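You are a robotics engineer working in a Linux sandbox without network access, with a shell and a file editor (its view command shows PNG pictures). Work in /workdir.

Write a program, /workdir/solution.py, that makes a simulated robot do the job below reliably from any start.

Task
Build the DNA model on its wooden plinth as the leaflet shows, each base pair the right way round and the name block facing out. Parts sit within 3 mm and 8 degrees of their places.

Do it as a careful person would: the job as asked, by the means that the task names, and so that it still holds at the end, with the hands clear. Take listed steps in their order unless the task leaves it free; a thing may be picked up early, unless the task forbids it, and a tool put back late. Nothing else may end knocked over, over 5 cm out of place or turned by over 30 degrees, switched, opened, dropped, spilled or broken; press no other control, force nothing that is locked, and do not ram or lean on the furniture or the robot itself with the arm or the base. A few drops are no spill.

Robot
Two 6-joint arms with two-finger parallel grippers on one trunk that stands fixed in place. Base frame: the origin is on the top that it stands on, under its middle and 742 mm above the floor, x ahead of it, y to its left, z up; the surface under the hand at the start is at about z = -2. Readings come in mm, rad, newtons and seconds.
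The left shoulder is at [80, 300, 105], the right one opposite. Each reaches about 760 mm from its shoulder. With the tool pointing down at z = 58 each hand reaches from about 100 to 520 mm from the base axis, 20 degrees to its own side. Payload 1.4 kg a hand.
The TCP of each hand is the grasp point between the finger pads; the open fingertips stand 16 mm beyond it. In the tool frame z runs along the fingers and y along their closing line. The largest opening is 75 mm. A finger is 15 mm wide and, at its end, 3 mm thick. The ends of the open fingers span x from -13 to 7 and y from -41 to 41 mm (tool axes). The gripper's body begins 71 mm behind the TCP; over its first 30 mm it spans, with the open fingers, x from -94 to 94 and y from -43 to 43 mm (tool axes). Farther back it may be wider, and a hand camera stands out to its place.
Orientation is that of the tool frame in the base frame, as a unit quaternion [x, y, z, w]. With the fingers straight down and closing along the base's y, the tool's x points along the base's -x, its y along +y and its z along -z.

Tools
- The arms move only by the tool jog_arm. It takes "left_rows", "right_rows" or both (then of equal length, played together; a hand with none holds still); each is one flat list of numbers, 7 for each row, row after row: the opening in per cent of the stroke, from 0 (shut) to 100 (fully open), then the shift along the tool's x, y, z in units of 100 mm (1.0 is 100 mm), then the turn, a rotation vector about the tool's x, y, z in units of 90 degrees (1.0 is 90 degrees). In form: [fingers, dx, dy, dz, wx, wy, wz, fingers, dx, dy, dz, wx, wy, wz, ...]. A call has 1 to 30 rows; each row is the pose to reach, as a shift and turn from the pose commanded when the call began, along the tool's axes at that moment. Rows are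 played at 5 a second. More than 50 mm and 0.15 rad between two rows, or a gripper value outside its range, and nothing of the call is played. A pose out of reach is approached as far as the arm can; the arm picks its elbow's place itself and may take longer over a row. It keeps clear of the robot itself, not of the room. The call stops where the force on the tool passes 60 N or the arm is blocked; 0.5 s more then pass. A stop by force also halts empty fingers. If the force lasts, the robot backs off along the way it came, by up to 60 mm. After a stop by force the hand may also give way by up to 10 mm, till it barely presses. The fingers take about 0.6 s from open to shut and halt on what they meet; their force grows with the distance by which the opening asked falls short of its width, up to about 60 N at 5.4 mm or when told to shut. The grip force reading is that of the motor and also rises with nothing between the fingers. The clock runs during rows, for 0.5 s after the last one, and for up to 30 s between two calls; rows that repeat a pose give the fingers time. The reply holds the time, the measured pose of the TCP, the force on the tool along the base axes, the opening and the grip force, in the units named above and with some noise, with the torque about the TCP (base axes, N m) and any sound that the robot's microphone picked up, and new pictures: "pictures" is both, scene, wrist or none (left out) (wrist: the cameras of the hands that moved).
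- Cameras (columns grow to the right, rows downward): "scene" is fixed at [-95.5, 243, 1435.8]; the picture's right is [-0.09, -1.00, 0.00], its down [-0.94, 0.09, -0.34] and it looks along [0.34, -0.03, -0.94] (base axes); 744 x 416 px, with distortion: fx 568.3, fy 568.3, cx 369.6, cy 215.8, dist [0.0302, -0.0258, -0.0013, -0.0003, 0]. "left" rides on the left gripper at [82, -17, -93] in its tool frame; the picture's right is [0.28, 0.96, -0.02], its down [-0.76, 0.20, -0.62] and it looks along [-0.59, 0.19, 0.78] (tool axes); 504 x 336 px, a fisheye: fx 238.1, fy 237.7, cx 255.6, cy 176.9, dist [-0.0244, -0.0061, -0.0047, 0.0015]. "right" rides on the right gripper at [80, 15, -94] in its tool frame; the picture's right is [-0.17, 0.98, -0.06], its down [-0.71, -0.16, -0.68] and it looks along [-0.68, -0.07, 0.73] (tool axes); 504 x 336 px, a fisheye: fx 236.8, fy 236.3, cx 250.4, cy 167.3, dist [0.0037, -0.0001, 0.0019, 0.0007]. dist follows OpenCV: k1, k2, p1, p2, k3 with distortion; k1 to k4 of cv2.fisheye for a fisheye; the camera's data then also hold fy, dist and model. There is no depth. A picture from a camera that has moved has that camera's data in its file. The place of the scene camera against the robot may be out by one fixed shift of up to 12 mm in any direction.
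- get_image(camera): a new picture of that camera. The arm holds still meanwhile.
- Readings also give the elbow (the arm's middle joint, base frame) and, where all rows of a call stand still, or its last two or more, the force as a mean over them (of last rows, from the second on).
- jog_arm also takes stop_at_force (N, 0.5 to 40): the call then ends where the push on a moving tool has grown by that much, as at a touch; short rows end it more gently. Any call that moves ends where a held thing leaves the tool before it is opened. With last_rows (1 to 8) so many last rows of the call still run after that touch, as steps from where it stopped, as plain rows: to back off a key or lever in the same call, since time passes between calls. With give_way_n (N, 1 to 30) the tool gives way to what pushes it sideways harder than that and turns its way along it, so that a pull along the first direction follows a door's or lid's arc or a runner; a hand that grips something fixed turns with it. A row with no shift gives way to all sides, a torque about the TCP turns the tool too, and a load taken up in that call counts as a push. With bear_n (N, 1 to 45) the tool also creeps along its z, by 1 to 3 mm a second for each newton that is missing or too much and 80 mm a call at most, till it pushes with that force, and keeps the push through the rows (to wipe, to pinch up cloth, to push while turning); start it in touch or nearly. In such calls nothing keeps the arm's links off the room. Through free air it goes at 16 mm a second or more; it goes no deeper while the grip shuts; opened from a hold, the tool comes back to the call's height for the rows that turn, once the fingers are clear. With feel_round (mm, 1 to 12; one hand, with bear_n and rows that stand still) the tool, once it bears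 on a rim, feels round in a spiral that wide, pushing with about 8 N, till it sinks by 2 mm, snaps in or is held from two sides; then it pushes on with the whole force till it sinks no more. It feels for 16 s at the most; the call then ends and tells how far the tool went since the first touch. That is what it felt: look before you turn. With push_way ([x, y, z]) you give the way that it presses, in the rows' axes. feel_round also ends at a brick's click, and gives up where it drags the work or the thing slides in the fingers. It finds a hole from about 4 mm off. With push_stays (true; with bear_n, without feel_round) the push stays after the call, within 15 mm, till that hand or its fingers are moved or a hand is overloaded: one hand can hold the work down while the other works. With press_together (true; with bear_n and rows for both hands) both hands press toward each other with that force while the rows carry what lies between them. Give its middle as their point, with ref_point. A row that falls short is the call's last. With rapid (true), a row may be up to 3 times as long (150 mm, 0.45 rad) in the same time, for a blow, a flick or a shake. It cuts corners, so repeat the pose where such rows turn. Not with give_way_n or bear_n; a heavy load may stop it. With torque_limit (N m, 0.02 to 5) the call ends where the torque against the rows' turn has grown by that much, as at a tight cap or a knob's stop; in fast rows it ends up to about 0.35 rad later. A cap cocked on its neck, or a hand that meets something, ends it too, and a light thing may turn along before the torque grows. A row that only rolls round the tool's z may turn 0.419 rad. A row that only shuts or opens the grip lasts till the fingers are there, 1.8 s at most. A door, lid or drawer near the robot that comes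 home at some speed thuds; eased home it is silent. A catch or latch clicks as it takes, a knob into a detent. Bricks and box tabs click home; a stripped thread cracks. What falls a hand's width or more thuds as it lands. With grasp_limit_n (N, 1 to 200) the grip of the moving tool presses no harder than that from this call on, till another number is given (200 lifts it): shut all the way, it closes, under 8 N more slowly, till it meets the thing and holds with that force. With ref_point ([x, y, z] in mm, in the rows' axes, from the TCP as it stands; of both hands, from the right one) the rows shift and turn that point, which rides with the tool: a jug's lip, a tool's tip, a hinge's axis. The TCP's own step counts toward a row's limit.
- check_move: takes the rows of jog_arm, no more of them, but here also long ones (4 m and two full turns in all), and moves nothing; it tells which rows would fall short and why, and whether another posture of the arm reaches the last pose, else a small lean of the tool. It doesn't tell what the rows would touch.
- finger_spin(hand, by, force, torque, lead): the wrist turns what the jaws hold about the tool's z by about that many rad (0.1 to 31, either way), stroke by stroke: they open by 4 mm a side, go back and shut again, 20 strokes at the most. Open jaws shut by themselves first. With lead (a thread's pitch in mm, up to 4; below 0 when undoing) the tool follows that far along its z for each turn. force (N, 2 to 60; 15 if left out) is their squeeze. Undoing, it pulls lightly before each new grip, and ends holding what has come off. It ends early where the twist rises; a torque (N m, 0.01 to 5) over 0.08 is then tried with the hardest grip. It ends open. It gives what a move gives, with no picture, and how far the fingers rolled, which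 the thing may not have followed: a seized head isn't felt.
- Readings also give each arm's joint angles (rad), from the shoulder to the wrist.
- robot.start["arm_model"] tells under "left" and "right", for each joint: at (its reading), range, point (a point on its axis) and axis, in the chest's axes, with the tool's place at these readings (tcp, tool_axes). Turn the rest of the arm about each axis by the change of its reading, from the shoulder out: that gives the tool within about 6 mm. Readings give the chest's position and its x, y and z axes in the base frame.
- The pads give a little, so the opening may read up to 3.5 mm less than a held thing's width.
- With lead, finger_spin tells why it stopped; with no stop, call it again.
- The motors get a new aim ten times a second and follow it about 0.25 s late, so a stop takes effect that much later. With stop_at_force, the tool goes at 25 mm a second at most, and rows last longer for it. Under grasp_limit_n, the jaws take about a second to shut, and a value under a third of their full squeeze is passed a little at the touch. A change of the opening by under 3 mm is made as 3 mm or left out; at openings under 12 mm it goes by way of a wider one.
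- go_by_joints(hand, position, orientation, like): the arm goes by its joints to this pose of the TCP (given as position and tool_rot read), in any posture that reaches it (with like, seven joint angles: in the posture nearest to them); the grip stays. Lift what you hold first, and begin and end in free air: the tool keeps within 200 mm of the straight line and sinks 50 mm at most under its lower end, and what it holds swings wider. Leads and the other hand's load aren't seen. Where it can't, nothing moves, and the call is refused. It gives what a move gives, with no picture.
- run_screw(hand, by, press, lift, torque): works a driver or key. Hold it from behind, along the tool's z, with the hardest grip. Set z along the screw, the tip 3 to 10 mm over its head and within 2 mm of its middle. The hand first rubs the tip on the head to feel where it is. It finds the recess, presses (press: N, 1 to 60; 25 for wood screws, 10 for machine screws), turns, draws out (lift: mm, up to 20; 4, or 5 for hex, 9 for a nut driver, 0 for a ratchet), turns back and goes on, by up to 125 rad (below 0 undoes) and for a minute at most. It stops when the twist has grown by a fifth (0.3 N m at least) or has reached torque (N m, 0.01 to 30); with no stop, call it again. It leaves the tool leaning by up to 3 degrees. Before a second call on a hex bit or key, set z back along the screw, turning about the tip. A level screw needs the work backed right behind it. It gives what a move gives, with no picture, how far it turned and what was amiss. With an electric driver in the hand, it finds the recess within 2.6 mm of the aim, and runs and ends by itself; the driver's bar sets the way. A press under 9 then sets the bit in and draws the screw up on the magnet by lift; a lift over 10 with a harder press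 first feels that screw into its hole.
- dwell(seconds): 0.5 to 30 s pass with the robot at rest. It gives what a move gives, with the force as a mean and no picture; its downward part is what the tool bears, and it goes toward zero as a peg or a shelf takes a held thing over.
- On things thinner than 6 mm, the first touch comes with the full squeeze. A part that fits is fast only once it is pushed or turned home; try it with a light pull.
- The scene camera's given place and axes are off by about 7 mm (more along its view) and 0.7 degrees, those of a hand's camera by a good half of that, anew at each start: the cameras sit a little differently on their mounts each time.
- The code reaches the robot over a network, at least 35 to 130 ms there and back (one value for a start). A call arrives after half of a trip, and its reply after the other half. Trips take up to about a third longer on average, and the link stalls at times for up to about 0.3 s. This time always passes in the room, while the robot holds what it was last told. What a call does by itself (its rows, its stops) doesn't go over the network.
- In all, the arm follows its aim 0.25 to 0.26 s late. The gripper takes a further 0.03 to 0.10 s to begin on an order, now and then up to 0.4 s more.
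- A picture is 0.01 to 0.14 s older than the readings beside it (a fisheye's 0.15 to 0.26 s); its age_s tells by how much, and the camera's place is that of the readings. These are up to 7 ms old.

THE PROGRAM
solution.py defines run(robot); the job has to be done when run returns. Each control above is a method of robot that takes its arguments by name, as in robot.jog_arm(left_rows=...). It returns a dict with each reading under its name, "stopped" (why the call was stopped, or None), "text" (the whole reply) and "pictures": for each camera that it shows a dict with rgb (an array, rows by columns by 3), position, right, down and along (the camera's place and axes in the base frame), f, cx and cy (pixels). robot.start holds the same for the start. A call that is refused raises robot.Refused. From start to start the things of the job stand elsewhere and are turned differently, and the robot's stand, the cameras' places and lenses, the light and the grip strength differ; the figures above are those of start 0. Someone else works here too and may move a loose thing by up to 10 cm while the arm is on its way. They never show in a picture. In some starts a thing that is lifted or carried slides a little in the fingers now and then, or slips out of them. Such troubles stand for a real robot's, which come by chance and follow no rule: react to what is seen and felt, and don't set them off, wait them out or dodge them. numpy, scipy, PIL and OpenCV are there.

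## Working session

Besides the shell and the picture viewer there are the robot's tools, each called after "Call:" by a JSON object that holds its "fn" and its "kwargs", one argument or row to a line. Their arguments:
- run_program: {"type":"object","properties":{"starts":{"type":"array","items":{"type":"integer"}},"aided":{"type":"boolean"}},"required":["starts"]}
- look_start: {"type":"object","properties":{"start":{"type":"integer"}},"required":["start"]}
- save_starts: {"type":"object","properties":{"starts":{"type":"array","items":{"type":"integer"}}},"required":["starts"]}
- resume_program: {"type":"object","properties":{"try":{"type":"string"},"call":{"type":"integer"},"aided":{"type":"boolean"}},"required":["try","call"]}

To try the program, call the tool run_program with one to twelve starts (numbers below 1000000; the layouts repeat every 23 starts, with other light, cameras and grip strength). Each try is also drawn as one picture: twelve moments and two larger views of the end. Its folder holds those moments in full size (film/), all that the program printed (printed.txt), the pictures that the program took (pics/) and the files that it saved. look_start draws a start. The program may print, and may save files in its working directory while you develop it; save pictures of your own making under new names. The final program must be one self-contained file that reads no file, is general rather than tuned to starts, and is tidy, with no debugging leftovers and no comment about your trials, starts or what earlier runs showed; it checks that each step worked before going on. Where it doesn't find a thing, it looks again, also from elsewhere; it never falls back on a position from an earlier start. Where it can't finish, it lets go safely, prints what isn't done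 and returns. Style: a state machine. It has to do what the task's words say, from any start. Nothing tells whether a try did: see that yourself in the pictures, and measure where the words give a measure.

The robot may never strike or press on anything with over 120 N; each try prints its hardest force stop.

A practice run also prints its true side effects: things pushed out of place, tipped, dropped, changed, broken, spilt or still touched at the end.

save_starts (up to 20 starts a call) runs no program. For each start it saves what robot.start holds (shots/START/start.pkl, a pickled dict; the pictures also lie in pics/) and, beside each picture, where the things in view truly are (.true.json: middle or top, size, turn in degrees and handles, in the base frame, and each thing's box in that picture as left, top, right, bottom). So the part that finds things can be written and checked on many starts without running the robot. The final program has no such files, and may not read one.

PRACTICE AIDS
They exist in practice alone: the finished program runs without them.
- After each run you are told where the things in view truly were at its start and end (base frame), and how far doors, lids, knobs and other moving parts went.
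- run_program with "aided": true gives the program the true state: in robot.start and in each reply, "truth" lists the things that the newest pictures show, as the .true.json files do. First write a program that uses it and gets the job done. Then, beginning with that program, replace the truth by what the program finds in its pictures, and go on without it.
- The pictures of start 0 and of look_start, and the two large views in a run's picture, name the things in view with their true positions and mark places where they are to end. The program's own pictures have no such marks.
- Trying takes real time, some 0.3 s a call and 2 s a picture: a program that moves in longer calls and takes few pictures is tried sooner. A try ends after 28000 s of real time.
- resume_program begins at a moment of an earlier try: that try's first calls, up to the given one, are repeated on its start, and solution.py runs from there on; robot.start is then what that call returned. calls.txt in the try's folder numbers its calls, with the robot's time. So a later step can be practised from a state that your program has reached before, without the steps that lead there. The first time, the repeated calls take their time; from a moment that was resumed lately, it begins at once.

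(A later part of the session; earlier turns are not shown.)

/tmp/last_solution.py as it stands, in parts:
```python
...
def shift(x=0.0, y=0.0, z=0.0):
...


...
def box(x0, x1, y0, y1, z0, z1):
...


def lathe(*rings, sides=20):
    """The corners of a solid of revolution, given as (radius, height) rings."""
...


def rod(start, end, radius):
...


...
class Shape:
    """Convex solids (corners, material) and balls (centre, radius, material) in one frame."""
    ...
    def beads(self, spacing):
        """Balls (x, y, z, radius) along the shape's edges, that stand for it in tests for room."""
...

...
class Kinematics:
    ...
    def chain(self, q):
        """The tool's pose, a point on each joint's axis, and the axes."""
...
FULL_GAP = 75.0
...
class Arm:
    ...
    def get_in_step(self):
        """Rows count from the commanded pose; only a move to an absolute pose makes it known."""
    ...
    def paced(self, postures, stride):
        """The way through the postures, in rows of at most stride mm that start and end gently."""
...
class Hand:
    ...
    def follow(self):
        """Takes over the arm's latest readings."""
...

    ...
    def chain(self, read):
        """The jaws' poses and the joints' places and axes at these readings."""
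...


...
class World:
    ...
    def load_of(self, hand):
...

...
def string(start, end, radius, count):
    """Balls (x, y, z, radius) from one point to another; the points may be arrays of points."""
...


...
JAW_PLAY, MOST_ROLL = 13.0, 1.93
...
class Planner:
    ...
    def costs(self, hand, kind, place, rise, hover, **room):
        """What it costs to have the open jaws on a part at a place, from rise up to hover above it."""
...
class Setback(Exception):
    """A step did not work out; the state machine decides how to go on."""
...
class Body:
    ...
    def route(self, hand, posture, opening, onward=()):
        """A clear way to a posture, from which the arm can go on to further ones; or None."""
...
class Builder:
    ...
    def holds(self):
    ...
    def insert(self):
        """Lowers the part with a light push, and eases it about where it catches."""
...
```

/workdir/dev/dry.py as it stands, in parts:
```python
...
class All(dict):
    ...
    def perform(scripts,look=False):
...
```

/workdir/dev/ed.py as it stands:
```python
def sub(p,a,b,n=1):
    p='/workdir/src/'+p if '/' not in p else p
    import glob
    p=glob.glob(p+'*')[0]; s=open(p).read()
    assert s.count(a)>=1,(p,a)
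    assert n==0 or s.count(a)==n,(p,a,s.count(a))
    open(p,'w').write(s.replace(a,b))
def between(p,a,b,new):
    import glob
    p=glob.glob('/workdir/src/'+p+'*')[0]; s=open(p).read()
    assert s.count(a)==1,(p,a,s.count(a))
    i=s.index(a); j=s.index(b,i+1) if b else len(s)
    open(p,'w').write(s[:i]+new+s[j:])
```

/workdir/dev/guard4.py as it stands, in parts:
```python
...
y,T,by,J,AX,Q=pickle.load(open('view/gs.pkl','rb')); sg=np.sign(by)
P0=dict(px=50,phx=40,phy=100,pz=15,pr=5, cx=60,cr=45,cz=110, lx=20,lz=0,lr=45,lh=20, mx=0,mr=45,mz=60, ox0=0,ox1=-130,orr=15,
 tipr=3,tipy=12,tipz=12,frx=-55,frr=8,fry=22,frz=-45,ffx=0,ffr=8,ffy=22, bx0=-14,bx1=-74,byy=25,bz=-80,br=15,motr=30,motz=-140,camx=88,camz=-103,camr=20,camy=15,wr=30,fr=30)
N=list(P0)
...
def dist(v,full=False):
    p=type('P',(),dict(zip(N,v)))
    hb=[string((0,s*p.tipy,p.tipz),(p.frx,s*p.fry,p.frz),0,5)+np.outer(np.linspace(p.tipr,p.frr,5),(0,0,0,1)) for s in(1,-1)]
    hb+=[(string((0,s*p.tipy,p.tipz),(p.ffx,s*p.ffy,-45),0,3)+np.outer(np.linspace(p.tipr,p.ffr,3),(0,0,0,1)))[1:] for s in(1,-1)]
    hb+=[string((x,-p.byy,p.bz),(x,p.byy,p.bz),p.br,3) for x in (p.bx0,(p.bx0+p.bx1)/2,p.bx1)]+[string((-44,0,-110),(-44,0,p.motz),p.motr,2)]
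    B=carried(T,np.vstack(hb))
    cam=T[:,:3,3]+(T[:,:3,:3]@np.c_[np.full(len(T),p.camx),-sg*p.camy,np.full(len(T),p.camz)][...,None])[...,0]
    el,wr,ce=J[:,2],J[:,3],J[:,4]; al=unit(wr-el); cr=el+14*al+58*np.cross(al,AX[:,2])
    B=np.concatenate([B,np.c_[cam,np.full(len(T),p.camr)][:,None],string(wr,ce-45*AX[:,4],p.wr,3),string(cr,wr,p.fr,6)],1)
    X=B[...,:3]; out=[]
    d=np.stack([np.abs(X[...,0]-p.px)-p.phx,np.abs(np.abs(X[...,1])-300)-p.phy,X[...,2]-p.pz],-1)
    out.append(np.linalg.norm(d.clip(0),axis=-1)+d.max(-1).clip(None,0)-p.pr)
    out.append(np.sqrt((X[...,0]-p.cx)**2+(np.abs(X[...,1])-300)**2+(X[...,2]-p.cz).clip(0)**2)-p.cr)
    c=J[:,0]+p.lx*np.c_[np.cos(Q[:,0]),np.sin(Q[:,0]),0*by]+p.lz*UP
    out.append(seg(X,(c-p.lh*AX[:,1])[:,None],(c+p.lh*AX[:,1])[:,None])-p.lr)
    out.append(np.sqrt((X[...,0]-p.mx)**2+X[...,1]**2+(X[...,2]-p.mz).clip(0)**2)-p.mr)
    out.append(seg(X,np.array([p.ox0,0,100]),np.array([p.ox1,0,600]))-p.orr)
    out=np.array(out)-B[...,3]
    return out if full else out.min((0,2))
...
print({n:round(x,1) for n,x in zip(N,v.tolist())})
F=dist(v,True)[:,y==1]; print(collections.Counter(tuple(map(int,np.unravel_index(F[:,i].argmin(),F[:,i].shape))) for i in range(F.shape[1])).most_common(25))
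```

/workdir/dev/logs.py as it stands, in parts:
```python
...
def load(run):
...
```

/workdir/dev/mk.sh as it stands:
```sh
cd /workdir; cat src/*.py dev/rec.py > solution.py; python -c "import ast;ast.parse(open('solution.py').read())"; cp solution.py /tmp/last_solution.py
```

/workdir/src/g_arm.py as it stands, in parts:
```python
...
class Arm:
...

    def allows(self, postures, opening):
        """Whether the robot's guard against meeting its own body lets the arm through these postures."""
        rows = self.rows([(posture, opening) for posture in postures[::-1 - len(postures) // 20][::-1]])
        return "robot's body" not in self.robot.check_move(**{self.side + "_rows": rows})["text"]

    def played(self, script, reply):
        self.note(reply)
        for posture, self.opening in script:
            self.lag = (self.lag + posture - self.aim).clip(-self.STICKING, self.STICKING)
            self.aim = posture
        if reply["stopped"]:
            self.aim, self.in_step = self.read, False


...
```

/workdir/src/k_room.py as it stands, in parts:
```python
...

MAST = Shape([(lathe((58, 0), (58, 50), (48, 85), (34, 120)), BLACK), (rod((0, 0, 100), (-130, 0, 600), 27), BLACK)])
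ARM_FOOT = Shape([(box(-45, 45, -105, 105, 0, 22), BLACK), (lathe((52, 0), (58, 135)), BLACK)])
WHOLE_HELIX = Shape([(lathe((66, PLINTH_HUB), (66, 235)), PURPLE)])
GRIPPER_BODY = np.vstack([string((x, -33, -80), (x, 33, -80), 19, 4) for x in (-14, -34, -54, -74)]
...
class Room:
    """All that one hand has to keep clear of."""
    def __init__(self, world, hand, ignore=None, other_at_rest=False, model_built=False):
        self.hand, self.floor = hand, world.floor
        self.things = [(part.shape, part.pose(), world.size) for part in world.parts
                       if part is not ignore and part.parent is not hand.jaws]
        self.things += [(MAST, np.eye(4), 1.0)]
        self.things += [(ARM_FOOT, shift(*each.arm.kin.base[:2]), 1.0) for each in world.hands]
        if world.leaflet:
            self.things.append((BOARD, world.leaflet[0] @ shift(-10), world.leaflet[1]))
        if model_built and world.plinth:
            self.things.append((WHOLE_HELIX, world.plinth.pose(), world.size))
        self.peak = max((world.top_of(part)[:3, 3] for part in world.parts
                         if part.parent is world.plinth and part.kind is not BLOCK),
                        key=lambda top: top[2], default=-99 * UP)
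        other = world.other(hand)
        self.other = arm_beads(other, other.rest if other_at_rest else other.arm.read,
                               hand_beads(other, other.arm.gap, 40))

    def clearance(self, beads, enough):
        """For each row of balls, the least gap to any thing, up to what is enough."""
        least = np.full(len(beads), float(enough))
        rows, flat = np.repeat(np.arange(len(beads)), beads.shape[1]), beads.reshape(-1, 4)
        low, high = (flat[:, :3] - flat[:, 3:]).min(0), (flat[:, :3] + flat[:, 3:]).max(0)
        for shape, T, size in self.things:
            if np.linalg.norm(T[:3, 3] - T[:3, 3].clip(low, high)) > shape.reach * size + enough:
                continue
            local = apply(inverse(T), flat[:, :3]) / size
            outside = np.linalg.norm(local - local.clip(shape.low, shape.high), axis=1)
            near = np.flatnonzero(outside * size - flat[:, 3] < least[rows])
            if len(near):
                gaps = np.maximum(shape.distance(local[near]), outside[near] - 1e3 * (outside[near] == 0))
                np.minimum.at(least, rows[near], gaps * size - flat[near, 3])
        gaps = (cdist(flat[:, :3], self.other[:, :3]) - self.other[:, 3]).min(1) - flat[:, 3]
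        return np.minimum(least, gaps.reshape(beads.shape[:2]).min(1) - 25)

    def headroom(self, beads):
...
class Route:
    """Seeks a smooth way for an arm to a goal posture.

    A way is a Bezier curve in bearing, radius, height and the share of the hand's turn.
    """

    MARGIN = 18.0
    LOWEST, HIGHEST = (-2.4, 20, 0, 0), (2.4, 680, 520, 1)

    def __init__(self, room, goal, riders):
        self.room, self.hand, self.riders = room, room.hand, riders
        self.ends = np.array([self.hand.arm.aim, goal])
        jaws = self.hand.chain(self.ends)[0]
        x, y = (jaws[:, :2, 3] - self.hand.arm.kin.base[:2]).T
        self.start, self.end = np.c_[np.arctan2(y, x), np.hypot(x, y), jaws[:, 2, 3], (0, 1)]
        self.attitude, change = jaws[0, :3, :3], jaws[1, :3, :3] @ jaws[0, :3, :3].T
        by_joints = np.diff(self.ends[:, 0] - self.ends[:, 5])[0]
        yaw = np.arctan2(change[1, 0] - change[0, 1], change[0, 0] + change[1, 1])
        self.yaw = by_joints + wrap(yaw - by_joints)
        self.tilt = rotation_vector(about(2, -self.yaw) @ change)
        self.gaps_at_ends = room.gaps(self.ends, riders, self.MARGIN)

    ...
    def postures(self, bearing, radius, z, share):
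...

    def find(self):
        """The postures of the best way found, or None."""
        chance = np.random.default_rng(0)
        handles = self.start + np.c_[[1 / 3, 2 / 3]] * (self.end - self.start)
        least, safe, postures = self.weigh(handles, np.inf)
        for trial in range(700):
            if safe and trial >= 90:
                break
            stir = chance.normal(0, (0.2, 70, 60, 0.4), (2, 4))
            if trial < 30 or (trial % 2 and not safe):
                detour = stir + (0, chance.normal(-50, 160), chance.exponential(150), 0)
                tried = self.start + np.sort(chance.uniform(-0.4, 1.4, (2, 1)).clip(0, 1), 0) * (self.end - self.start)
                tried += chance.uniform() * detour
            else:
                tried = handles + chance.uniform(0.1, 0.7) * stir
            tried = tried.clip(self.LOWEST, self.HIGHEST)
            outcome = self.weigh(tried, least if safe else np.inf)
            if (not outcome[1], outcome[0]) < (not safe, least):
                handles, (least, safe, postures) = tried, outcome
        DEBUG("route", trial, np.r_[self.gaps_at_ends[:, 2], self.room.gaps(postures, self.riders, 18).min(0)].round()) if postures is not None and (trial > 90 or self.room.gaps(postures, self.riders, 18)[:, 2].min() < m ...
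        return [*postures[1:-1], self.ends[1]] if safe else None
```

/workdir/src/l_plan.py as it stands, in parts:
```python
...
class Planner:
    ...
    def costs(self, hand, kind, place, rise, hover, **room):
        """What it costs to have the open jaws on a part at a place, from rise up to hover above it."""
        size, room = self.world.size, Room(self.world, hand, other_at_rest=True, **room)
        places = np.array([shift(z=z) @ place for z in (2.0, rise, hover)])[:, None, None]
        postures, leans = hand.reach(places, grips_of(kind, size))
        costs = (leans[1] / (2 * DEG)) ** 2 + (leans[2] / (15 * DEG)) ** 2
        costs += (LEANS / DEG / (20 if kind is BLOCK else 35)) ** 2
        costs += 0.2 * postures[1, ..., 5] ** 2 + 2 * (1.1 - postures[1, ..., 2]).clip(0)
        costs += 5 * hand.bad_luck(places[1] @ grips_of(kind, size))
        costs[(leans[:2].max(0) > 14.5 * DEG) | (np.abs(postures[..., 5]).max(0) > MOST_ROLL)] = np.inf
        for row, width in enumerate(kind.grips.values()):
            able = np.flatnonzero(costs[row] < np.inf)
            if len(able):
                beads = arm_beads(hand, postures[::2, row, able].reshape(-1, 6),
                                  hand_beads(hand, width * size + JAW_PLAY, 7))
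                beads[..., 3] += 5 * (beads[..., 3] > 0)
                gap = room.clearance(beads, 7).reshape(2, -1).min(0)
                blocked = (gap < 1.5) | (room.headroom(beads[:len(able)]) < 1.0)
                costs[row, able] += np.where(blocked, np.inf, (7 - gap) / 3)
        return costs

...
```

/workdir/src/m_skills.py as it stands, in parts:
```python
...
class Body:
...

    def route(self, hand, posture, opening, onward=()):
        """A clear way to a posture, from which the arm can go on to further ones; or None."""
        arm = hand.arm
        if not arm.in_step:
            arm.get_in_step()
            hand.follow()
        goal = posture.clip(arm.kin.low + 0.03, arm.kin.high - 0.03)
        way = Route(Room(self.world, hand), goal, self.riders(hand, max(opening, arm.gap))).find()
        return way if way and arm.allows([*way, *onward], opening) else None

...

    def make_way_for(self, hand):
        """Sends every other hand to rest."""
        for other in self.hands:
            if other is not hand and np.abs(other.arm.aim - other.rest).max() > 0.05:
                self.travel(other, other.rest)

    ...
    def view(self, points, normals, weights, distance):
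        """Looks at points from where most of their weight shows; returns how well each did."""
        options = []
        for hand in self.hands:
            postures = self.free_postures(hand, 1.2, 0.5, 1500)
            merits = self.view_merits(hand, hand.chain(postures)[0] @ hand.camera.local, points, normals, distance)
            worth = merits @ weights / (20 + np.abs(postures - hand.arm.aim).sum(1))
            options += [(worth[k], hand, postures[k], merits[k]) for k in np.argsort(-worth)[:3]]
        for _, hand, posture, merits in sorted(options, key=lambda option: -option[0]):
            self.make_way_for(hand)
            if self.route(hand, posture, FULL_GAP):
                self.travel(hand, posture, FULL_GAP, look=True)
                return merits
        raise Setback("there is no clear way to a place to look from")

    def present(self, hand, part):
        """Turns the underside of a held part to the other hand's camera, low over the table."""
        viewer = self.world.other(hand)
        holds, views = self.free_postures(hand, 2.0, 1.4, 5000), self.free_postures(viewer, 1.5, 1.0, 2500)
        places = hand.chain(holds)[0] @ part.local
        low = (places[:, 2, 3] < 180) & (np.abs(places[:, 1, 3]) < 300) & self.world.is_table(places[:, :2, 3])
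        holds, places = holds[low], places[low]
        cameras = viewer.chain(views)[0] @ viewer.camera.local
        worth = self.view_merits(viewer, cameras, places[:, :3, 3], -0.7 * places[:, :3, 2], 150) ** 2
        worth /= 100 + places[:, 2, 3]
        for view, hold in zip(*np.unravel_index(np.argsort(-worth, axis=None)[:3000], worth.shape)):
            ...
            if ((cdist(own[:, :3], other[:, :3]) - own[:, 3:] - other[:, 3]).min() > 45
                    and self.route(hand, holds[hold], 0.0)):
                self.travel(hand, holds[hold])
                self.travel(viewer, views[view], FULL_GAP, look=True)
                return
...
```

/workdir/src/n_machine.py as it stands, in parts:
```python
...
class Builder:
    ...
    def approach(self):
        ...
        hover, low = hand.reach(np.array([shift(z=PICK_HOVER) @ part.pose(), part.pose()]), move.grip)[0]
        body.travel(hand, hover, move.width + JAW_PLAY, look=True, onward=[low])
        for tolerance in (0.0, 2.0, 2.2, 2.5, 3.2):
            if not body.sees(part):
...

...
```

Call:
{"fn": "run_program", "kwargs": {
  "starts": [51],
  "aided": true
}}

```text
start 51: the program ran to its end; ended at 290 s after 1066 calls; force stops 0; side effects: none; picture: runs/021_start51/film.png
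truly, at the start (base frame, mm): model plinth middle [222.0, -231.0, 19.0], turned -94.0 degrees; name block middle [320.0, -634.0, 3.0], turned -146.0 degrees; backbone rung middle [333.0, -90.0, 6.0], turned 179.0 degrees; green and red base pair middle [218.0, -478.0, -2.0], turned 4.0 degrees; backbone rung middle [133.0, 183.0, 6.0], turned 61.0 degrees; green and red base pair middle [399.0, -439.0, -2.0], turned 175.0 degrees; backbone rung middle [224.0, 80.0, 6.0], turned 0.0 degrees; yellow and blue base pair middle [204.0, -339.0, -2.0], turned -21.0 degrees; backbone rung middle [54.0, -166.0, 6.0], turned -5.0 degrees; yellow and blue base pair middle [374.0, -494.0, -2.0], turned -45.0 degrees; backbone rung middle [424.0, -230.0, 6.0], turned 154.0 degrees; yellow and blue base pair middle [325.0, -344.0, -2.0], turned 159.0 degrees; backbone rung middle [507.0, -46.0, 6.0], turned -24.0 degrees; green and red base pair middle [433.0, -326.0, -2.0], turned 4.0 degrees; backbone rung middle [497.0, 115.0, 6.0], turned -23.0 degrees; green and red base pair middle [342.0, -396.0, -2.0], turned -7.0 degrees
truly, at the end (base frame, mm): model plinth middle [222.0, -231.0, 19.0], turned -94.0 degrees; name block middle [320.0, -634.0, 3.0], turned -146.0 degrees; backbone rung middle [333.0, -90.0, 6.0], turned 179.0 degrees; green and red base pair middle [218.0, -478.0, -2.0], turned 4.0 degrees; backbone rung middle [133.0, 183.0, 6.0], turned 61.0 degrees; green and red base pair middle [399.0, -439.0, -2.0], turned 175.0 degrees; backbone rung middle [224.0, 80.0, 6.0], turned 0.0 degrees; yellow and blue base pair middle [204.0, -339.0, -2.0], turned -21.0 degrees; backbone rung middle [54.0, -166.0, 6.0], turned -5.0 degrees; yellow and blue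 base pair middle [374.0, -494.0, -2.0], turned -45.0 degrees; backbone rung middle [424.0, -230.0, 6.0], turned 154.0 degrees; yellow and blue base pair middle [325.0, -344.0, -2.0], turned 159.0 degrees; green and red base pair middle [433.0, -326.0, -2.0], turned 4.0 degrees; backbone rung middle [497.0, 115.0, 6.0], turned -23.0 degrees; green and red base pair middle [342.0, -396.0, -2.0], turned -7.0 degrees; backbone rung middle [390.0, 241.0, 6.0], turned 68.0 degrees
0 moves 15 setbacks; Not done: name block is not in; rung 1 is not in; base pair 1 is not i
```

```bash
cd /workdir && echo "                    0   15   30   45   60   75   90  105  120  135"; grep "^P" runs/021_start51/trace.txt || tail runs/021_start51/trace.txt
```

```text
                    0   15   30   45   60   75   90  105  120  135
P l 22   0 28  0 -160 -160 -160 -160 -160 -163 -169   .    .    . 
P l 22 180 28  0   .    .  -169 -163 -160 -160 -160 -160 -163 -169
P l 22   0 14  0 -154 -157 -160 -157 -157 -157 -163 -178 -199   . 
P l 22 180 14  0 -163 -169 -163 -157 -157 -157 -160 -157 -157 -157
P l 22   0 28 25   .    .    .    .  -160 -160 -160 -163 -166 -181
P l 22 180 28 25   .    .    .    .    .  -154 -160 -157 -151 -151
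P l 22  45 28  0   .    .    .    .    .    .    .    .    .    . 
P l 22 225 28  0   .    .    .    .    .    .    .    .    .    . 
P l 22 135 28  0   .    .    .    .    .    .    .    .    .    . 
P l 22 315 28  0   .    .    .    .    .    .    .    .    .    . 
P l 0   0 28  0 -160 -160 -163 -166 -172 -175 -181   .    .    . 
P l 0 180 28  0   .    .  -181 -175 -169 -160 -160 -160 -163 -169
P l 22   0 28  0 -160 -160 -160 -160 -160 -163 -169   .    .    . 
P l 22 180 28  0   .    .  -169 -163 -160 -160 -160 -160 -163 -169
P l 22   0 14  0 -154 -157 -160 -157 -157 -157 -163 -178 -199   . 
P l 22 180 14  0 -163 -169 -163 -157 -154 -157 -160 -157 -154 -157
P l 22   0 28 25   .    .    .    .  -160 -160 -160 -163 -166 -181
P l 22 180 28 25   .    .    .    .    .  -154 -160 -157 -151 -151
P l 22  45 28  0   .    .    .    .    .    .    .    .    .    . 
P l 22 225 28  0   .    .    .    .    .    .    .    .    .    . 
P l 22 135 28  0   .    .    .    .    .    .    .    .    .    . 
P l 22 315 28  0   .    .    .    .    .    .    .    .    .    . 
P l 0   0 28  0 -160 -160 -163 -166 -172 -175 -181   .    .    . 
P l 0 180 28  0   .    .  -181 -175 -169 -160 -160 -160 -163 -169
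P l 22   0 28  0 -160 -160 -160 -160 -160 -163 -169   .    .    . 
P l 22 180 28  0   .    .  -169 -163 -160 -160 -160 -160 -163 -169
P l 22   0 14  0 -154 -157 -160 -157 -157 -157 -163 -178 -199   . 
P l 22 180 14  0 -163 -169 -163 -157 -154 -157 -160 -157 -154 -157
P l 22   0 28 25   .    .    .    .  -160 -160 -160 -163 -166 -181
P l 22 180 28 25   .    .    .    .    .  -154 -160 -157 -151 -151
P l 22  45 28  0   .    .    .    .    .    .    .    .    .    . 
P l 22 225 28  0   .    .    .    .    .    .    .    .    .    . 
P l 22 135 28  0   .    .    .    .    .    .    .    .    .    . 
P l 22 315 28  0   .    .    .    .    .    .    .    .    .    . 
P l 0   0 28  0 -160 -160 -163 -166 -172 -175 -181   .    .    . 
P l 0 180 28  0   .    .  -181 -175 -169 -160 -160 -160 -163 -169
P l 22   0 28  0 -160 -160 -160 -160 -160 -163 -169   .    .    . 
P l 22 180 28  0   .    .  -169 -163 -160 -160 -160 -160 -163 -169
P l 22   0 14  0 -154 -157 -160 -157 -154 -157 -163 -178 -199   . 
P l 22 180 14  0 -163 -169 -163 -157 -154 -157 -160 -157 -154 -157
P l 22   0 28 25   .    .    .    .  -160 -160 -160 -163 -166 -181
P l 22 180 28 25   .    .    .    .    .  -154 -160 -157 -151 -151
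P l 22  45 28  0   .    .    .    .    .    .    .    .    .    . 
P l 22 225 28  0   .    .    .    .    .    .    .    .    .    . 
P l 22 135 28  0   .    .    .    .    .    .    .    .    .    . 
P l 22 315 28  0   .    .    .    .    .    .    .    .    .    . 
P l 0   0 28  0 -160 -160 -163 -166 -172 -175 -181   .    .    . 
P l 0 180 28  0   .    .  -181 -175 -169 -160 -160 -160 -163 -169
P l 22   0 28  0 -160 -160 -160 -160 -160 -163 -169   .    .    . 
P l 22 180 28  0   .    .  -169 -163 -160 -160 -160 -160 -163 -169
P l 22   0 14  0 -154 -157 -160 -157 -157 -157 -163 -178 -199   . 
P l 22 180 14  0 -163 -169 -163 -157 -154 -157 -160 -157 -154 -157
P l 22   0 28 25   .    .    .    .  -160 -160 -160 -163 -166 -181
P l 22 180 28 25   .    .    .    .    .  -154 -160 -157 -151 -151
P l 22  45 28  0   .    .    .    .    .    .    .    .    .    . 
P l 22 225 28  0   .    .    .    .    .    .    .    .    .    . 
P l 22 135 28  0   .    .    .    .    .    .    .    .    .    . 
P l 22 315 28  0   .    .    .    .    .    .    .    .    .    . 
P l 0   0 28  0 -160 -160 -163 -166 -172 -175 -181   .    .    . 
P l 0 180 28  0   .    .  -181 -175 -169 -160 -160 -160 -163 -169
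P l 22   0 28  0 -160 -160 -160 -160 -160 -163 -169   .    .    . 
P l 22 180 28  0   .    .  -169 -163 -160 -160 -160 -160 -163 -169
P l 22   0 14  0 -154 -157 -160 -157 -157 -157 -163 -178 -199   . 
P l 22 180 14  0 -163 -169 -163 -157 -154 -157 -160 -157 -154 -157
P l 22   0 28 25   .    .    .    .  -160 -160 -160 -163 -166 -181
P l 22 180 28 25   .    .    .    .    .  -154 -160 -157 -151 -151
P l 22  45 28  0   .    .    .    .    .    .    .    .    .    . 
P l 22 225 28  0   .    .    .    .    .    .    .    .    .    . 
P l 22 135 28  0   .    .    .    .    .    .    .    .    .    . 
P l 22 315 28  0   .    .    .    .    .    .    .    .    .    . 
P l 0   0 28  0 -160 -160 -163 -166 -172 -175 -181   .    .    . 
P l 0 180 28  0   .    .  -181 -175 -169 -160 -160 -160 -163 -169
P l 22   0 28  0 -160 -160 -160 -160 -160 -163 -169   .    .    . 
P l 22 180 28  0   .    .  -169 -163 -160 -160 -160 -160 -163 -169
P l 22   0 14  0 -154 -157 -160 -157 -154 -157 -163 -178 -199   . 
P l 22 180 14  0 -163 -169 -163 -157 -154 -157 -160 -157 -154 -157
P l 22   0 28 25   .    .    .    .  -160 -160 -160 -163 -166 -181
P l 22 180 28 25   .    .    .    .    .  -154 -160 -157 -151 -151
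P l 22  45 28  0   .    .    .    .    .    .    .    .    .    . 
P l 22 225 28  0   .    .    .    .    .    .    .    .    .    . 
P l 22 135 28  0   .    .    .    .    .    .    .    .    .    . 
P l 22 315 28  0   .    .    .    .    .    .    .    .    .    . 
P l 0   0 28  0 -160 -160 -163 -166 -172 -175 -181   .    .    . 
P l 0 180 28  0   .    .  -181 -175 -169 -160 -160 -160 -163 -169
P l 22   0 28  0 -160 -160 -160 -160 -160 -163 -169   .    .    . 
P l 22 180 28  0   .    .  -169 -163 -160 -160 -160 -160 -163 -169
P l 22   0 14  0 -154 -157 -160 -157 -157 -157 -163 -178 -199   . 
P l 22 180 14  0 -163 -169 -163 -157 -154 -157 -160 -157 -154 -157
P l 22   0 28 25   .    .    .    .  -160 -160 -160 -163 -166 -181
P l 22 180 28 25   .    .    .    .    .  -154 -160 -157 -151 -151
P l 22  45 28  0   .    .    .    .    .    .    .    .    .    . 
P l 22 225 28  0   .    .    .    .    .    .    .    .    .    . 
P l 22 135 28  0   .    .    .    .    .    .    .    .    .    . 
P l 22 315 28  0   .    .    .    .    .    .    .    .    .    . 
P l 0   0 28  0 -160 -160 -163 -166 -172 -175 -181   .    .    . 
P l 0 180 28  0   .    .  -181 -175 -169 -160 -160 -160 -163 -169
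P l 22   0 28  0 -160 -160 -160 -160 -160 -160 -169   .    .    . 
P l 22 180 28  0   .    .  -169 -160 -160 -160 -160 -160 -163 -169
P l 22   0 14  0 -154 -157 -160 -157 -154 -157 -163 -178 -199   . 
P l 22 180 14  0 -163 -169 -163 -157 -154 -157 -160 -157 -154 -157
P l 22   0 28 25   .    .    .    .  -160 -157 -160 -163 -166 -181
P l 22 180 28 25   .    .    .    .    .  -151 -160 -157 -151 -151
P l 22  45 28  0   .    .    .    .    .    .    .    .    .    . 
P l 22 225 28  0   .    .    .    .    .    .    .    .    .    . 
P l 22 135 28  0   .    .    .    .    .    .    .    .    .    . 
P l 22 315 28  0   .    .    .    .    .    .    .    .    .    . 
P l 0   0 28  0 -160 -160 -163 -166 -172 -175 -181   .    .    . 
P l 0 180 28  0   .    .  -181 -175 -169 -160 -160 -160 -163 -169
P l 22   0 28  0 -160 -160 -160 -160 -160 -160 -169   .    .    . 
P l 22 180 28  0   .    .  -169 -160 -160 -160 -160 -160 -163 -169
P l 22   0 14  0 -154 -157 -160 -157 -154 -157 -163 -178 -199   . 
P l 22 180 14  0 -163 -169 -163 -157 -154 -157 -160 -157 -154 -154
P l 22   0 28 25   .    .    .    .  -160 -157 -160 -163 -166 -181
P l 22 180 28 25   .    .    .    .    .  -151 -160 -157 -151 -151
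P l 22  45 28  0   .    .    .    .    .    .    .    .    .    . 
P l 22 225 28  0   .    .    .    .    .    .    .    .    .    . 
P l 22 135 28  0   .    .    .    .    .    .    .    .    .    . 
P l 22 315 28  0   .    .    .    .    .    .    .    .    .    . 
P l 0   0 28  0 -160 -160 -163 -166 -172 -175 -181   .    .    . 
P l 0 180 28  0   .    .  -181 -175 -169 -160 -160 -160 -163 -169
P l 22   0 28  0 -160 -160 -160 -160 -160 -160 -169   .    .    . 
P l 22 180 28  0   .    .  -169 -160 -160 -160 -160 -160 -163 -169
P l 22   0 14  0 -154 -157 -160 -157 -154 -157 -163 -178 -199   . 
P l 22 180 14  0 -163 -169 -163 -157 -154 -157 -160 -157 -154 -154
P l 22   0 28 25   .    .    .    .  -160 -157 -160 -163 -166 -181
P l 22 180 28 25   .    .    .    .    .  -151 -160 -157 -151 -151
P l 22  45 28  0   .    .    .    .    .    .    .    .    .    . 
P l 22 225 28  0   .    .    .    .    .    .    .    .    .    . 
P l 22 135 28  0   .    .    .    .    .    .    .    .    .    . 
P l 22 315 28  0   .    .    .    .    .    .    .    .    .    . 
P l 0   0 28  0 -160 -160 -163 -166 -172 -175 -181   .    .    . 
P l 0 180 28  0   .    .  -181 -175 -169 -160 -160 -160 -163 -169
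P l 22   0 28  0 -160 -160 -160 -160 -160 -160 -169   .    .    . 
P l 22 180 28  0   .    .  -169 -160 -160 -160 -160 -160 -163 -169
P l 22   0 14  0 -154 -157 -160 -157 -154 -157 -160 -178 -199   . 
P l 22 180 14  0 -163 -169 -160 -154 -154 -157 -160 -157 -154 -154
P l 22   0 28 25   .    .    .    .  -160 -157 -160 -163 -166 -181
P l 22 180 28 25   .    .    .    .    .  -151 -160 -157 -151 -151
P l 22  45 28  0   .    .    .    .    .    .    .    .    .    . 
P l 22 225 28  0   .    .    .    .    .    .    .    .    .    . 
P l 22 135 28  0   .    .    .    .    .    .    .    .    .    . 
P l 22 315 28  0   .    .    .    .    .    .    .    .    .    . 
P l 0   0 28  0 -160 -160 -163 -166 -172 -172 -181   .    .    . 
P l 0 180 28  0   .    .  -181 -172 -169 -160 -160 -160 -163 -169
P l 22   0 28  0 -160 -160 -160 -160 -160 -160 -169   .    .    . 
P l 22 180 28  0   .    .  -169 -160 -160 -160 -160 -160 -163 -169
P l 22   0 14  0 -154 -157 -160 -157 -154 -157 -160 -178 -199   . 
P l 22 180 14  0 -163 -169 -160 -154 -154 -157 -160 -157 -154 -154
P l 22   0 28 25   .    .    .    .  -160 -157 -160 -163 -166 -181
P l 22 180 28 25   .    .    .    .    .  -151 -157 -157 -151 -151
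P l 22  45 28  0   .    .    .    .    .    .    .    .    .    . 
P l 22 225 28  0   .    .    .    .    .    .    .    .    .    . 
P l 22 135 28  0   .    .    .    .    .    .    .    .    .    . 
P l 22 315 28  0   .    .    .    .    .    .    .    .    .    . 
P l 0   0 28  0 -160 -160 -163 -166 -172 -172 -181   .    .    . 
P l 0 180 28  0   .    .  -181 -172 -169 -160 -160 -160 -163 -169
P l 22   0 28  0 -160 -160 -160 -160 -160 -160 -169   .    .    . 
P l 22 180 28  0   .    .  -166 -160 -160 -160 -160 -160 -163 -169
P l 22   0 14  0 -154 -157 -160 -157 -154 -157 -160 -178 -199   . 
P l 22 180 14  0 -163 -169 -160 -154 -154 -157 -160 -157 -154 -154
P l 22   0 28 25   .    .    .    .  -160 -157 -160 -160 -166 -181
P l 22 180 28 25   .    .    .    .    .  -151 -157 -157 -151 -151
P l 22  45 28  0   .    .    .    .    .    .    .    .    .    . 
P l 22 225 28  0   .    .    .    .    .    .    .    .    .    . 
P l 22 135 28  0   .    .    .    .    .    .    .    .    .    . 
P l 22 315 28  0   .    .    .    .    .    .    .    .    .    . 
P l 0   0 28  0 -160 -160 -160 -166 -172 -172 -181   .    .    . 
P l 0 180 28  0   .    .  -181 -172 -169 -160 -160 -160 -163 -169
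P l 22   0 28  0 -160 -160 -160 -160 -160 -160 -166   .    .    . 
P l 22 180 28  0   .    .  -166 -160 -160 -160 -160 -160 -163 -169
P l 22   0 14  0 -154 -157 -157 -157 -154 -154 -160 -175 -199   . 
P l 22 180 14  0 -163 -169 -160 -154 -154 -157 -157 -154 -154 -154
P l 22   0 28 25   .    .    .    .  -160 -157 -160 -160 -166 -181
P l 22 180 28 25   .    .    .    .    .  -151 -157 -157 -151 -148
P l 22  45 28  0   .    .    .    .    .    .    .    .    .    . 
P l 22 225 28  0   .    .    .    .    .    .    .    .    .    . 
P l 22 135 28  0   .    .    .    .    .    .    .    .    .    . 
P l 22 315 28  0   .    .    .    .    .    .    .    .    .    . 
P l 0   0 28  0 -160 -160 -160 -166 -172 -172 -181   .    .    . 
P l 0 180 28  0   .    .  -178 -172 -169 -160 -160 -160 -163 -169
```

```bash
cd /workdir && python - <<'E'
s=open('dev/guard4.py').read()
a=s.index("    hb=[string((0,s*p.tipy"); b=s.index("    hb+=[string((x,-p.byy")
s=s[:a]+'''    hb=[string((x0,s*p.tipy,p.tipz),(x1,s*y1,z1),p.tipr,5) for s in(1,-1) for x0,x1,y1,z1 in((p.t0,p.frx,p.fry,p.frz),(p.t1,p.ffx,p.ffy,-47))]
'''+s[b:]
s=s.replace("tipr=3,tipy=12,tipz=12,frx=-55,frr=8,fry=22,frz=-45,ffx=0,ffr=8,ffy=22","t0=-5,t1=6,tipr=10,tipy=20,tipz=16,frx=-62,fry=32,frz=-47,ffx=7,ffy=32").replace("px=50,phx=40,phy=100,pz=15,pr=5","px=60,phx=36,phy=100,pz=62,pr=0").replace("lx=20,lz=0,lr=45,lh=20","lx=13,lz=8,lr=55,lh=5").replace("ox0=0,ox1=-130,orr=15","ox0=-12,ox1=-166,orr=24").replace("camr=20","camr=15")
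s=s[:s.index("F=dist(v,True)")]
open('dev/guard5.py','w').write(s)
E
python dev/guard5.py
python - <<'E'
import json,glob,numpy as np
for s in range(23):
    seen={}
    for f in glob.glob(f'/workdir/shots/{s}/pics/*.true.json'):
        d=json.load(open(f)); d=d if isinstance(d,list) else d.get('things',d)
        for t in d:
            p=t.get('middle') or t.get('top'); seen[tuple(np.round(p[:2]))]=t['name']
    for p,n in seen.items():
        g=np.linalg.norm(np.maximum([abs(p[0]-60)-36,abs(abs(p[1])-300)-100],0)); m=np.hypot(*p)-46
        if min(g,m)<60: print(s,n,[int(a) for a in p],round(g),round(m))
E
```

```text
6 367 [ 1.7 10.3 17.5 34.9] [-9.2 -2.7  2.1]
3 384 [-0.7  7.6 14.2 31.5] [-12.3  -5.3  -0.3]
1.5 397 [-1.2  6.8 13.1 30.2] [-12.9  -6.2  -1.1]
{'px': 60.8, 'phx': 24.3, 'phy': 98.1, 'pz': 52.1, 'pr': 9.7, 'cx': 59.6, 'cr': 45.0, 'cz': 110.0, 'lx': 13.5, 'lz': 8.4, 'lr': 60.1, 'lh': 0.0, 'mx': 1.0, 'mr': 46.6, 'mz': 59.5, 'ox0': -10.7, 'ox1': -170.9, 'orr': 28.3, 't0': -6.2, 't1': 5.6, 'tipr': 4.1, 'tipy': 7.9, 'tipz': 12.9, 'frx': -70.1, 'fry': 26.9, 'frz': -45.0, 'ffx': 2.9, 'ffy': 24.5, 'bx0': -11.7, 'bx1': -85.7, 'byy': 25.5, 'bz': -77.4, 'br': 11.0, 'motr': 8.7, 'motz': -145.1, 'camx': 80.9, 'camz': -100.6, 'camr': 10.5, 'camy': 19.3, 'wr': 36.3, 'fr': 18.7}Traceback (most recent call last):
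  File "<stdin>", line 7, in <module>
TypeError: 'NoneType' object is not subscriptable
```

```bash
cd /workdir && cat > /tmp/e.py <<'E'
import sys; sys.path.insert(0,'dev')
from ed import *
between('k_room','MAST = Shape','WHOLE_HELIX','''MAST = Shape([(lathe((50, 0), (50, 50), (44, 85), (30, 112)), BLACK), (rod((-8, 0, 100), (-155, 0, 600), 27), BLACK)])
ARM_FOOT = Shape([(box(-42, 42, -106, 106, 0, 64), BLACK), (lathe((50, 0), (60, 110), (54, 150), (30, 170)), BLACK)])
''')
sub('k_room','''        self.things += [(MAST, np.eye(4), 1.0)]
        self.things += [(ARM_FOOT, shift(*each.arm.kin.base[:2]), 1.0) for each in world.hands]
''','''        self.trunk = [(MAST, np.eye(4), 1.0)] + [(ARM_FOOT, shift(*each.arm.kin.base[:2]), 1.0) for each in world.hands]
''')
sub('k_room','''    def clearance(self, beads, enough):
        """For each row of balls, the least gap to any thing, up to what is enough."""
''','''    def clearance(self, beads, enough, things=None):
        """For each row of balls, the least gap to the other arm or any thing, up to what is enough."""
''')
sub('k_room','for shape, T, size in self.things:','for shape, T, size in things or self.things + self.trunk:')
sub('k_room','''    MARGIN = 18.0
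''','')
sub('k_room','''    def __init__(self, room, goal, riders):
        self.room, self.hand, self.riders = room, room.hand, riders
''','''    def __init__(self, room, goal, riders, margin):
        self.room, self.hand, self.riders, self.margin = room, room.hand, riders, margin
''')
s=open('src/k_room.py').read().replace('self.MARGIN','self.margin').replace('''    def find(self):
        """The postures of the best way found, or None."""
        chance = np.random.default_rng(0)
''','''    def find(self, chance):
        """The postures of the best way found, or None."""
'''); open('src/k_room.py','w').write(s)
sub('l_plan','''                beads[..., 3] += 5 * (beads[..., 3] > 0)
                gap = room.clearance(beads, 7).reshape(2, -1).min(0)
                blocked = (gap < 1.5) | (room.headroom(beads[:len(able)]) < 1.0)
                costs[row, able] += np.where(blocked, np.inf, (7 - gap) / 3)
''','''                # The robot guards its trunk by itself, so a grip close to it is worth asking for.
                to_trunk = room.clearance(beads, 18, room.trunk).reshape(2, -1).min(0)
                beads[..., 3] += 5 * (beads[..., 3] > 0)
                gap = room.clearance(beads, 7, room.things).reshape(2, -1).min(0)
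                blocked = (gap < 1.5) | (to_trunk < -12) | (room.headroom(beads[:len(able)]) < 1.0)
                costs[row, able] += np.where(blocked, np.inf, (7 - gap) / 3 + (18 - to_trunk) / 6)
''')
between('m_skills','    def route(self','    def make_way_for','''    def set_out(self, hand, posture, opening=None, look=False, onward=()):
        """Goes to a posture if there is a clear way to it and on to further ones; tells whether it did."""
        arm = hand.arm
        if not arm.in_step:
            arm.get_in_step()
            hand.follow()
        opening = arm.opening if opening is None else opening
        goal = posture.clip(arm.kin.low + 0.03, arm.kin.high - 0.03)
        room, riders = Room(self.world, hand), self.riders(hand, max(opening, arm.gap))
        hand.bound_for = hand.chain([goal, *onward][-1])[0]
        for margin in (18, 30, 45):
            way = Route(room, goal, riders, margin).find(self.chance)
            if way is None:
                break
            barred = arm.barred([*way, *onward], opening + 4)
            if not barred:
                stride = 28 if self.world.load_of(hand) else 38
                self.perform({hand: [(each, opening) for each in arm.paced(way, stride)]}, look)
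                return True
            if barred == "goal":
                break
        return False

    def travel(self, hand, posture, opening=None, look=False):
        if not self.set_out(hand, posture, opening, look):
            raise Setback("there is no clear way for the %s arm" % hand.arm.side)

''')
sub('m_skills','''            if self.route(hand, posture, FULL_GAP):
                self.travel(hand, posture, FULL_GAP, look=True)
''','''            if self.set_out(hand, posture, FULL_GAP, look=True):
''')
sub('m_skills','''                    and self.route(hand, holds[hold], 0.0)):
                self.travel(hand, holds[hold])
''','''                    and self.set_out(hand, holds[hold])):
''')
between('g_arm','    def allows','    def played','''    def barred(self, postures, opening):
        """Whether the robot's guard against meeting itself bars the "way" through postures, or its "goal"."""
        rows = self.rows([(posture, opening) for posture in postures[::-1 - len(postures) // 30][::-1]])
        text = self.robot.check_move(**{self.side + "_rows": rows})["text"]
        if "would meet" not in text:
            return None
        return "goal" if "no clear posture" in text else "way"

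''')
sub('n_machine','''        body.travel(hand, hover, move.width + JAW_PLAY, look=True, onward=[low])
''','''        if not body.set_out(hand, hover, move.width + JAW_PLAY, look=True, onward=[low]):
            hand.troubles.append(hand.bound_for)
            return self.choose
''')
E
python /tmp/e.py; grep -h "TEXT" runs/019_*/trace.txt | sed 's/[0-9.]\+/N/g; s/\(N, \)\+//g' | cut -c1-220| sort | uniq -c | sort -rn | head -12; GRIPS=2 python dev/dry.py runs/019_start51 | grep -A8 -e "-16[0-9]"
```

```text
     13   TEXT N right hand would fall short: row N (row N: the arm would meet the robot's body; short by N mm and N rad; another posture of the arm reaches the last pose)
     11   TEXT N left hand would fall short: row N (row N: joint N at its end (N is at the shoulder); short by N mm and N rad; another posture of the arm reaches the last pose)
      9   TEXT N right hand would fall short: row N (row N: joint N at its end (N is at the shoulder); short by N mm and N rad; another posture of the arm reaches the last pose)
      7   TEXT N right hand would fall short: row N (row N: the arm would meet the robot's body; short by N mm and N rad; no clear posture reaches the last pose from here)
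      3   TEXT N right hand out of reach, approached as far as the arm can: row N (row N: the arm would meet the robot's body; short by N mm and N rad)
      2   TEXT N right hand would fall short: row N (row N: joint N at its end (N is at the shoulder); short by N mm and N rad; no clear posture reaches the last pose from here; it does with t
      2   TEXT N left hand would fall short: row N (row N: the arm would meet the robot's body; short by N mm and N rad; another posture of the arm reaches the last pose)
      1   TEXT N right hand would fall short: row N (row N: the arm would meet the robot's body; short by N mm and N rad; no clear posture reaches the last pose from here; it does with the tool turned by [-N,
      1   TEXT N right hand would fall short: row N (row N: the arm would meet the robot's body; short by N mm and N rad; no clear posture reaches the last pose from here; it does with the tool turned by [-N
      1   TEXT N right hand would fall short: row N (row N: the arm would meet the robot's body; short by N mm and N rad; no clear posture reaches the last pose from here; it does with the tool turned by [
      1   TEXT N left hand out of reach, approached as far as the arm can: row N (row N: the arm would meet the robot's body; short by N mm and N rad)
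rung [  56. -165.]
   l 0    .       .     17/7    16/8    15/inf  15/inf  16/inf  16/inf  16/inf  16/inf  16/inf  16/inf  16/inf  15/inf   8/inf  -1/inf  -7/inf -14/inf -25/inf
   l 1   2/inf   2/inf   3/inf   7/inf  10/inf   6/inf   2/inf  -3/inf  -8/inf -11/inf    .       .       .       .       .       .       .       .       .   
   l 2  12/inf  13/inf  14/inf  14/inf  15/inf  15/inf  15/inf  14/inf  14/inf  13/inf  12/6    12/4    11/5    11/5    12/6    13/7      .       .       .   
   l 3    .       .       .       .       .       .       .       .       .       .       .       .       .       .       .       .       .       .       .   
   r 0    .       .       .       .     -2/5    -1/4    -1/4    -1/4    -1/4     0/3     1/3     3/3     4/3     4/3     4/3     5/4     5/4     6/4     7/5  
   r 1    .       .       .       .       .       .       .       .       .       .       .       .       .       .       .       .       .       .       .   
   r 2    .       .       .       .     -1/4    -2/4    -3/4    -4/4    -4/4    -3/4    -3/3    -3/3    -3/3    -3/4    -3/4    -3/5    -2/6    -2/inf  -1/inf
   r 3 -42/inf -42/inf -42/inf -42/inf -40/inf -38/inf -43/inf -42/inf -36/inf -27/inf -16/inf  -4/4     7/2     8/3     9/4    10/5     8/6     2/6    -1/inf
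```

```bash
cd /workdir && python - <<'E'
import sys; sys.path.insert(0,'dev')
from ed import *
sub('m_skills','opening + 4)','min(opening + 4, FULL_GAP))')
E
(timeout 560 python dev/dry.py runs/019_start51 runs/019_start54 runs/019_start61 runs/019_start62 runs/007_start22 > /tmp/d1 2>&1 &  timeout 560 python dev/dry.py runs/019_start63 runs/019_start64 runs/007_start3 runs/010_start6 runs/010_start10 > /tmp/d2 2>&1; wait); cut -c1-250 /tmp/d1 /tmp/d2
```

```text
019_start51 t 6 moves 0 guard [] pics 6 rows 117 worst 0 ['The name block was not found.'] Not done: name block is not in; rung 1 i
019_start54 t 35 moves 23 guard [] pics 142 rows 1984 worst 6.85 [] Not done: cap sits 4.5 mm and 0 degrees 
019_start61 t 33 moves 24 guard [10, 10, 11] pics 145 rows 2023 worst 6.03 [] Not done: cap sits 4.5 mm and 0 degrees 
019_start62 t 34 moves 24 guard [] pics 145 rows 2089 worst 8.26 [] Not done: cap sits 5.0 mm and 0 degrees 
007_start22 t 34 moves 24 guard [] pics 145 rows 1983 worst 7.11 [] Not done: cap sits 4.4 mm and 0 degrees 
019_start63 t 36 moves 24 guard [2, 2, 9, 8, 8] pics 145 rows 2084 worst 5.29 [] Not done: cap sits 4.8 mm and 0 degrees 
019_start64 t 33 moves 22 guard [10, 10] pics 137 rows 1940 worst 9.58 [] Not done: cap sits 4.8 mm and 0 degrees 
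/007_start3 t 33 moves 22 guard [] pics 137 rows 1935 worst 35.82 [] Not done: cap sits 4.5 mm and 0 degrees 
/010_start6 t 33 moves 24 guard [] pics 145 rows 2128 worst 7.1 [] Not done: cap sits 4.8 mm and 0 degrees 
010_start10 t 32 moves 23 guard [7] pics 141 rows 2025 worst 7.5 [] Not done: cap sits 4.7 mm and 0 degrees 
```

```bash
cd /workdir && sh dev/mk.sh
```

```text
(no output)
```

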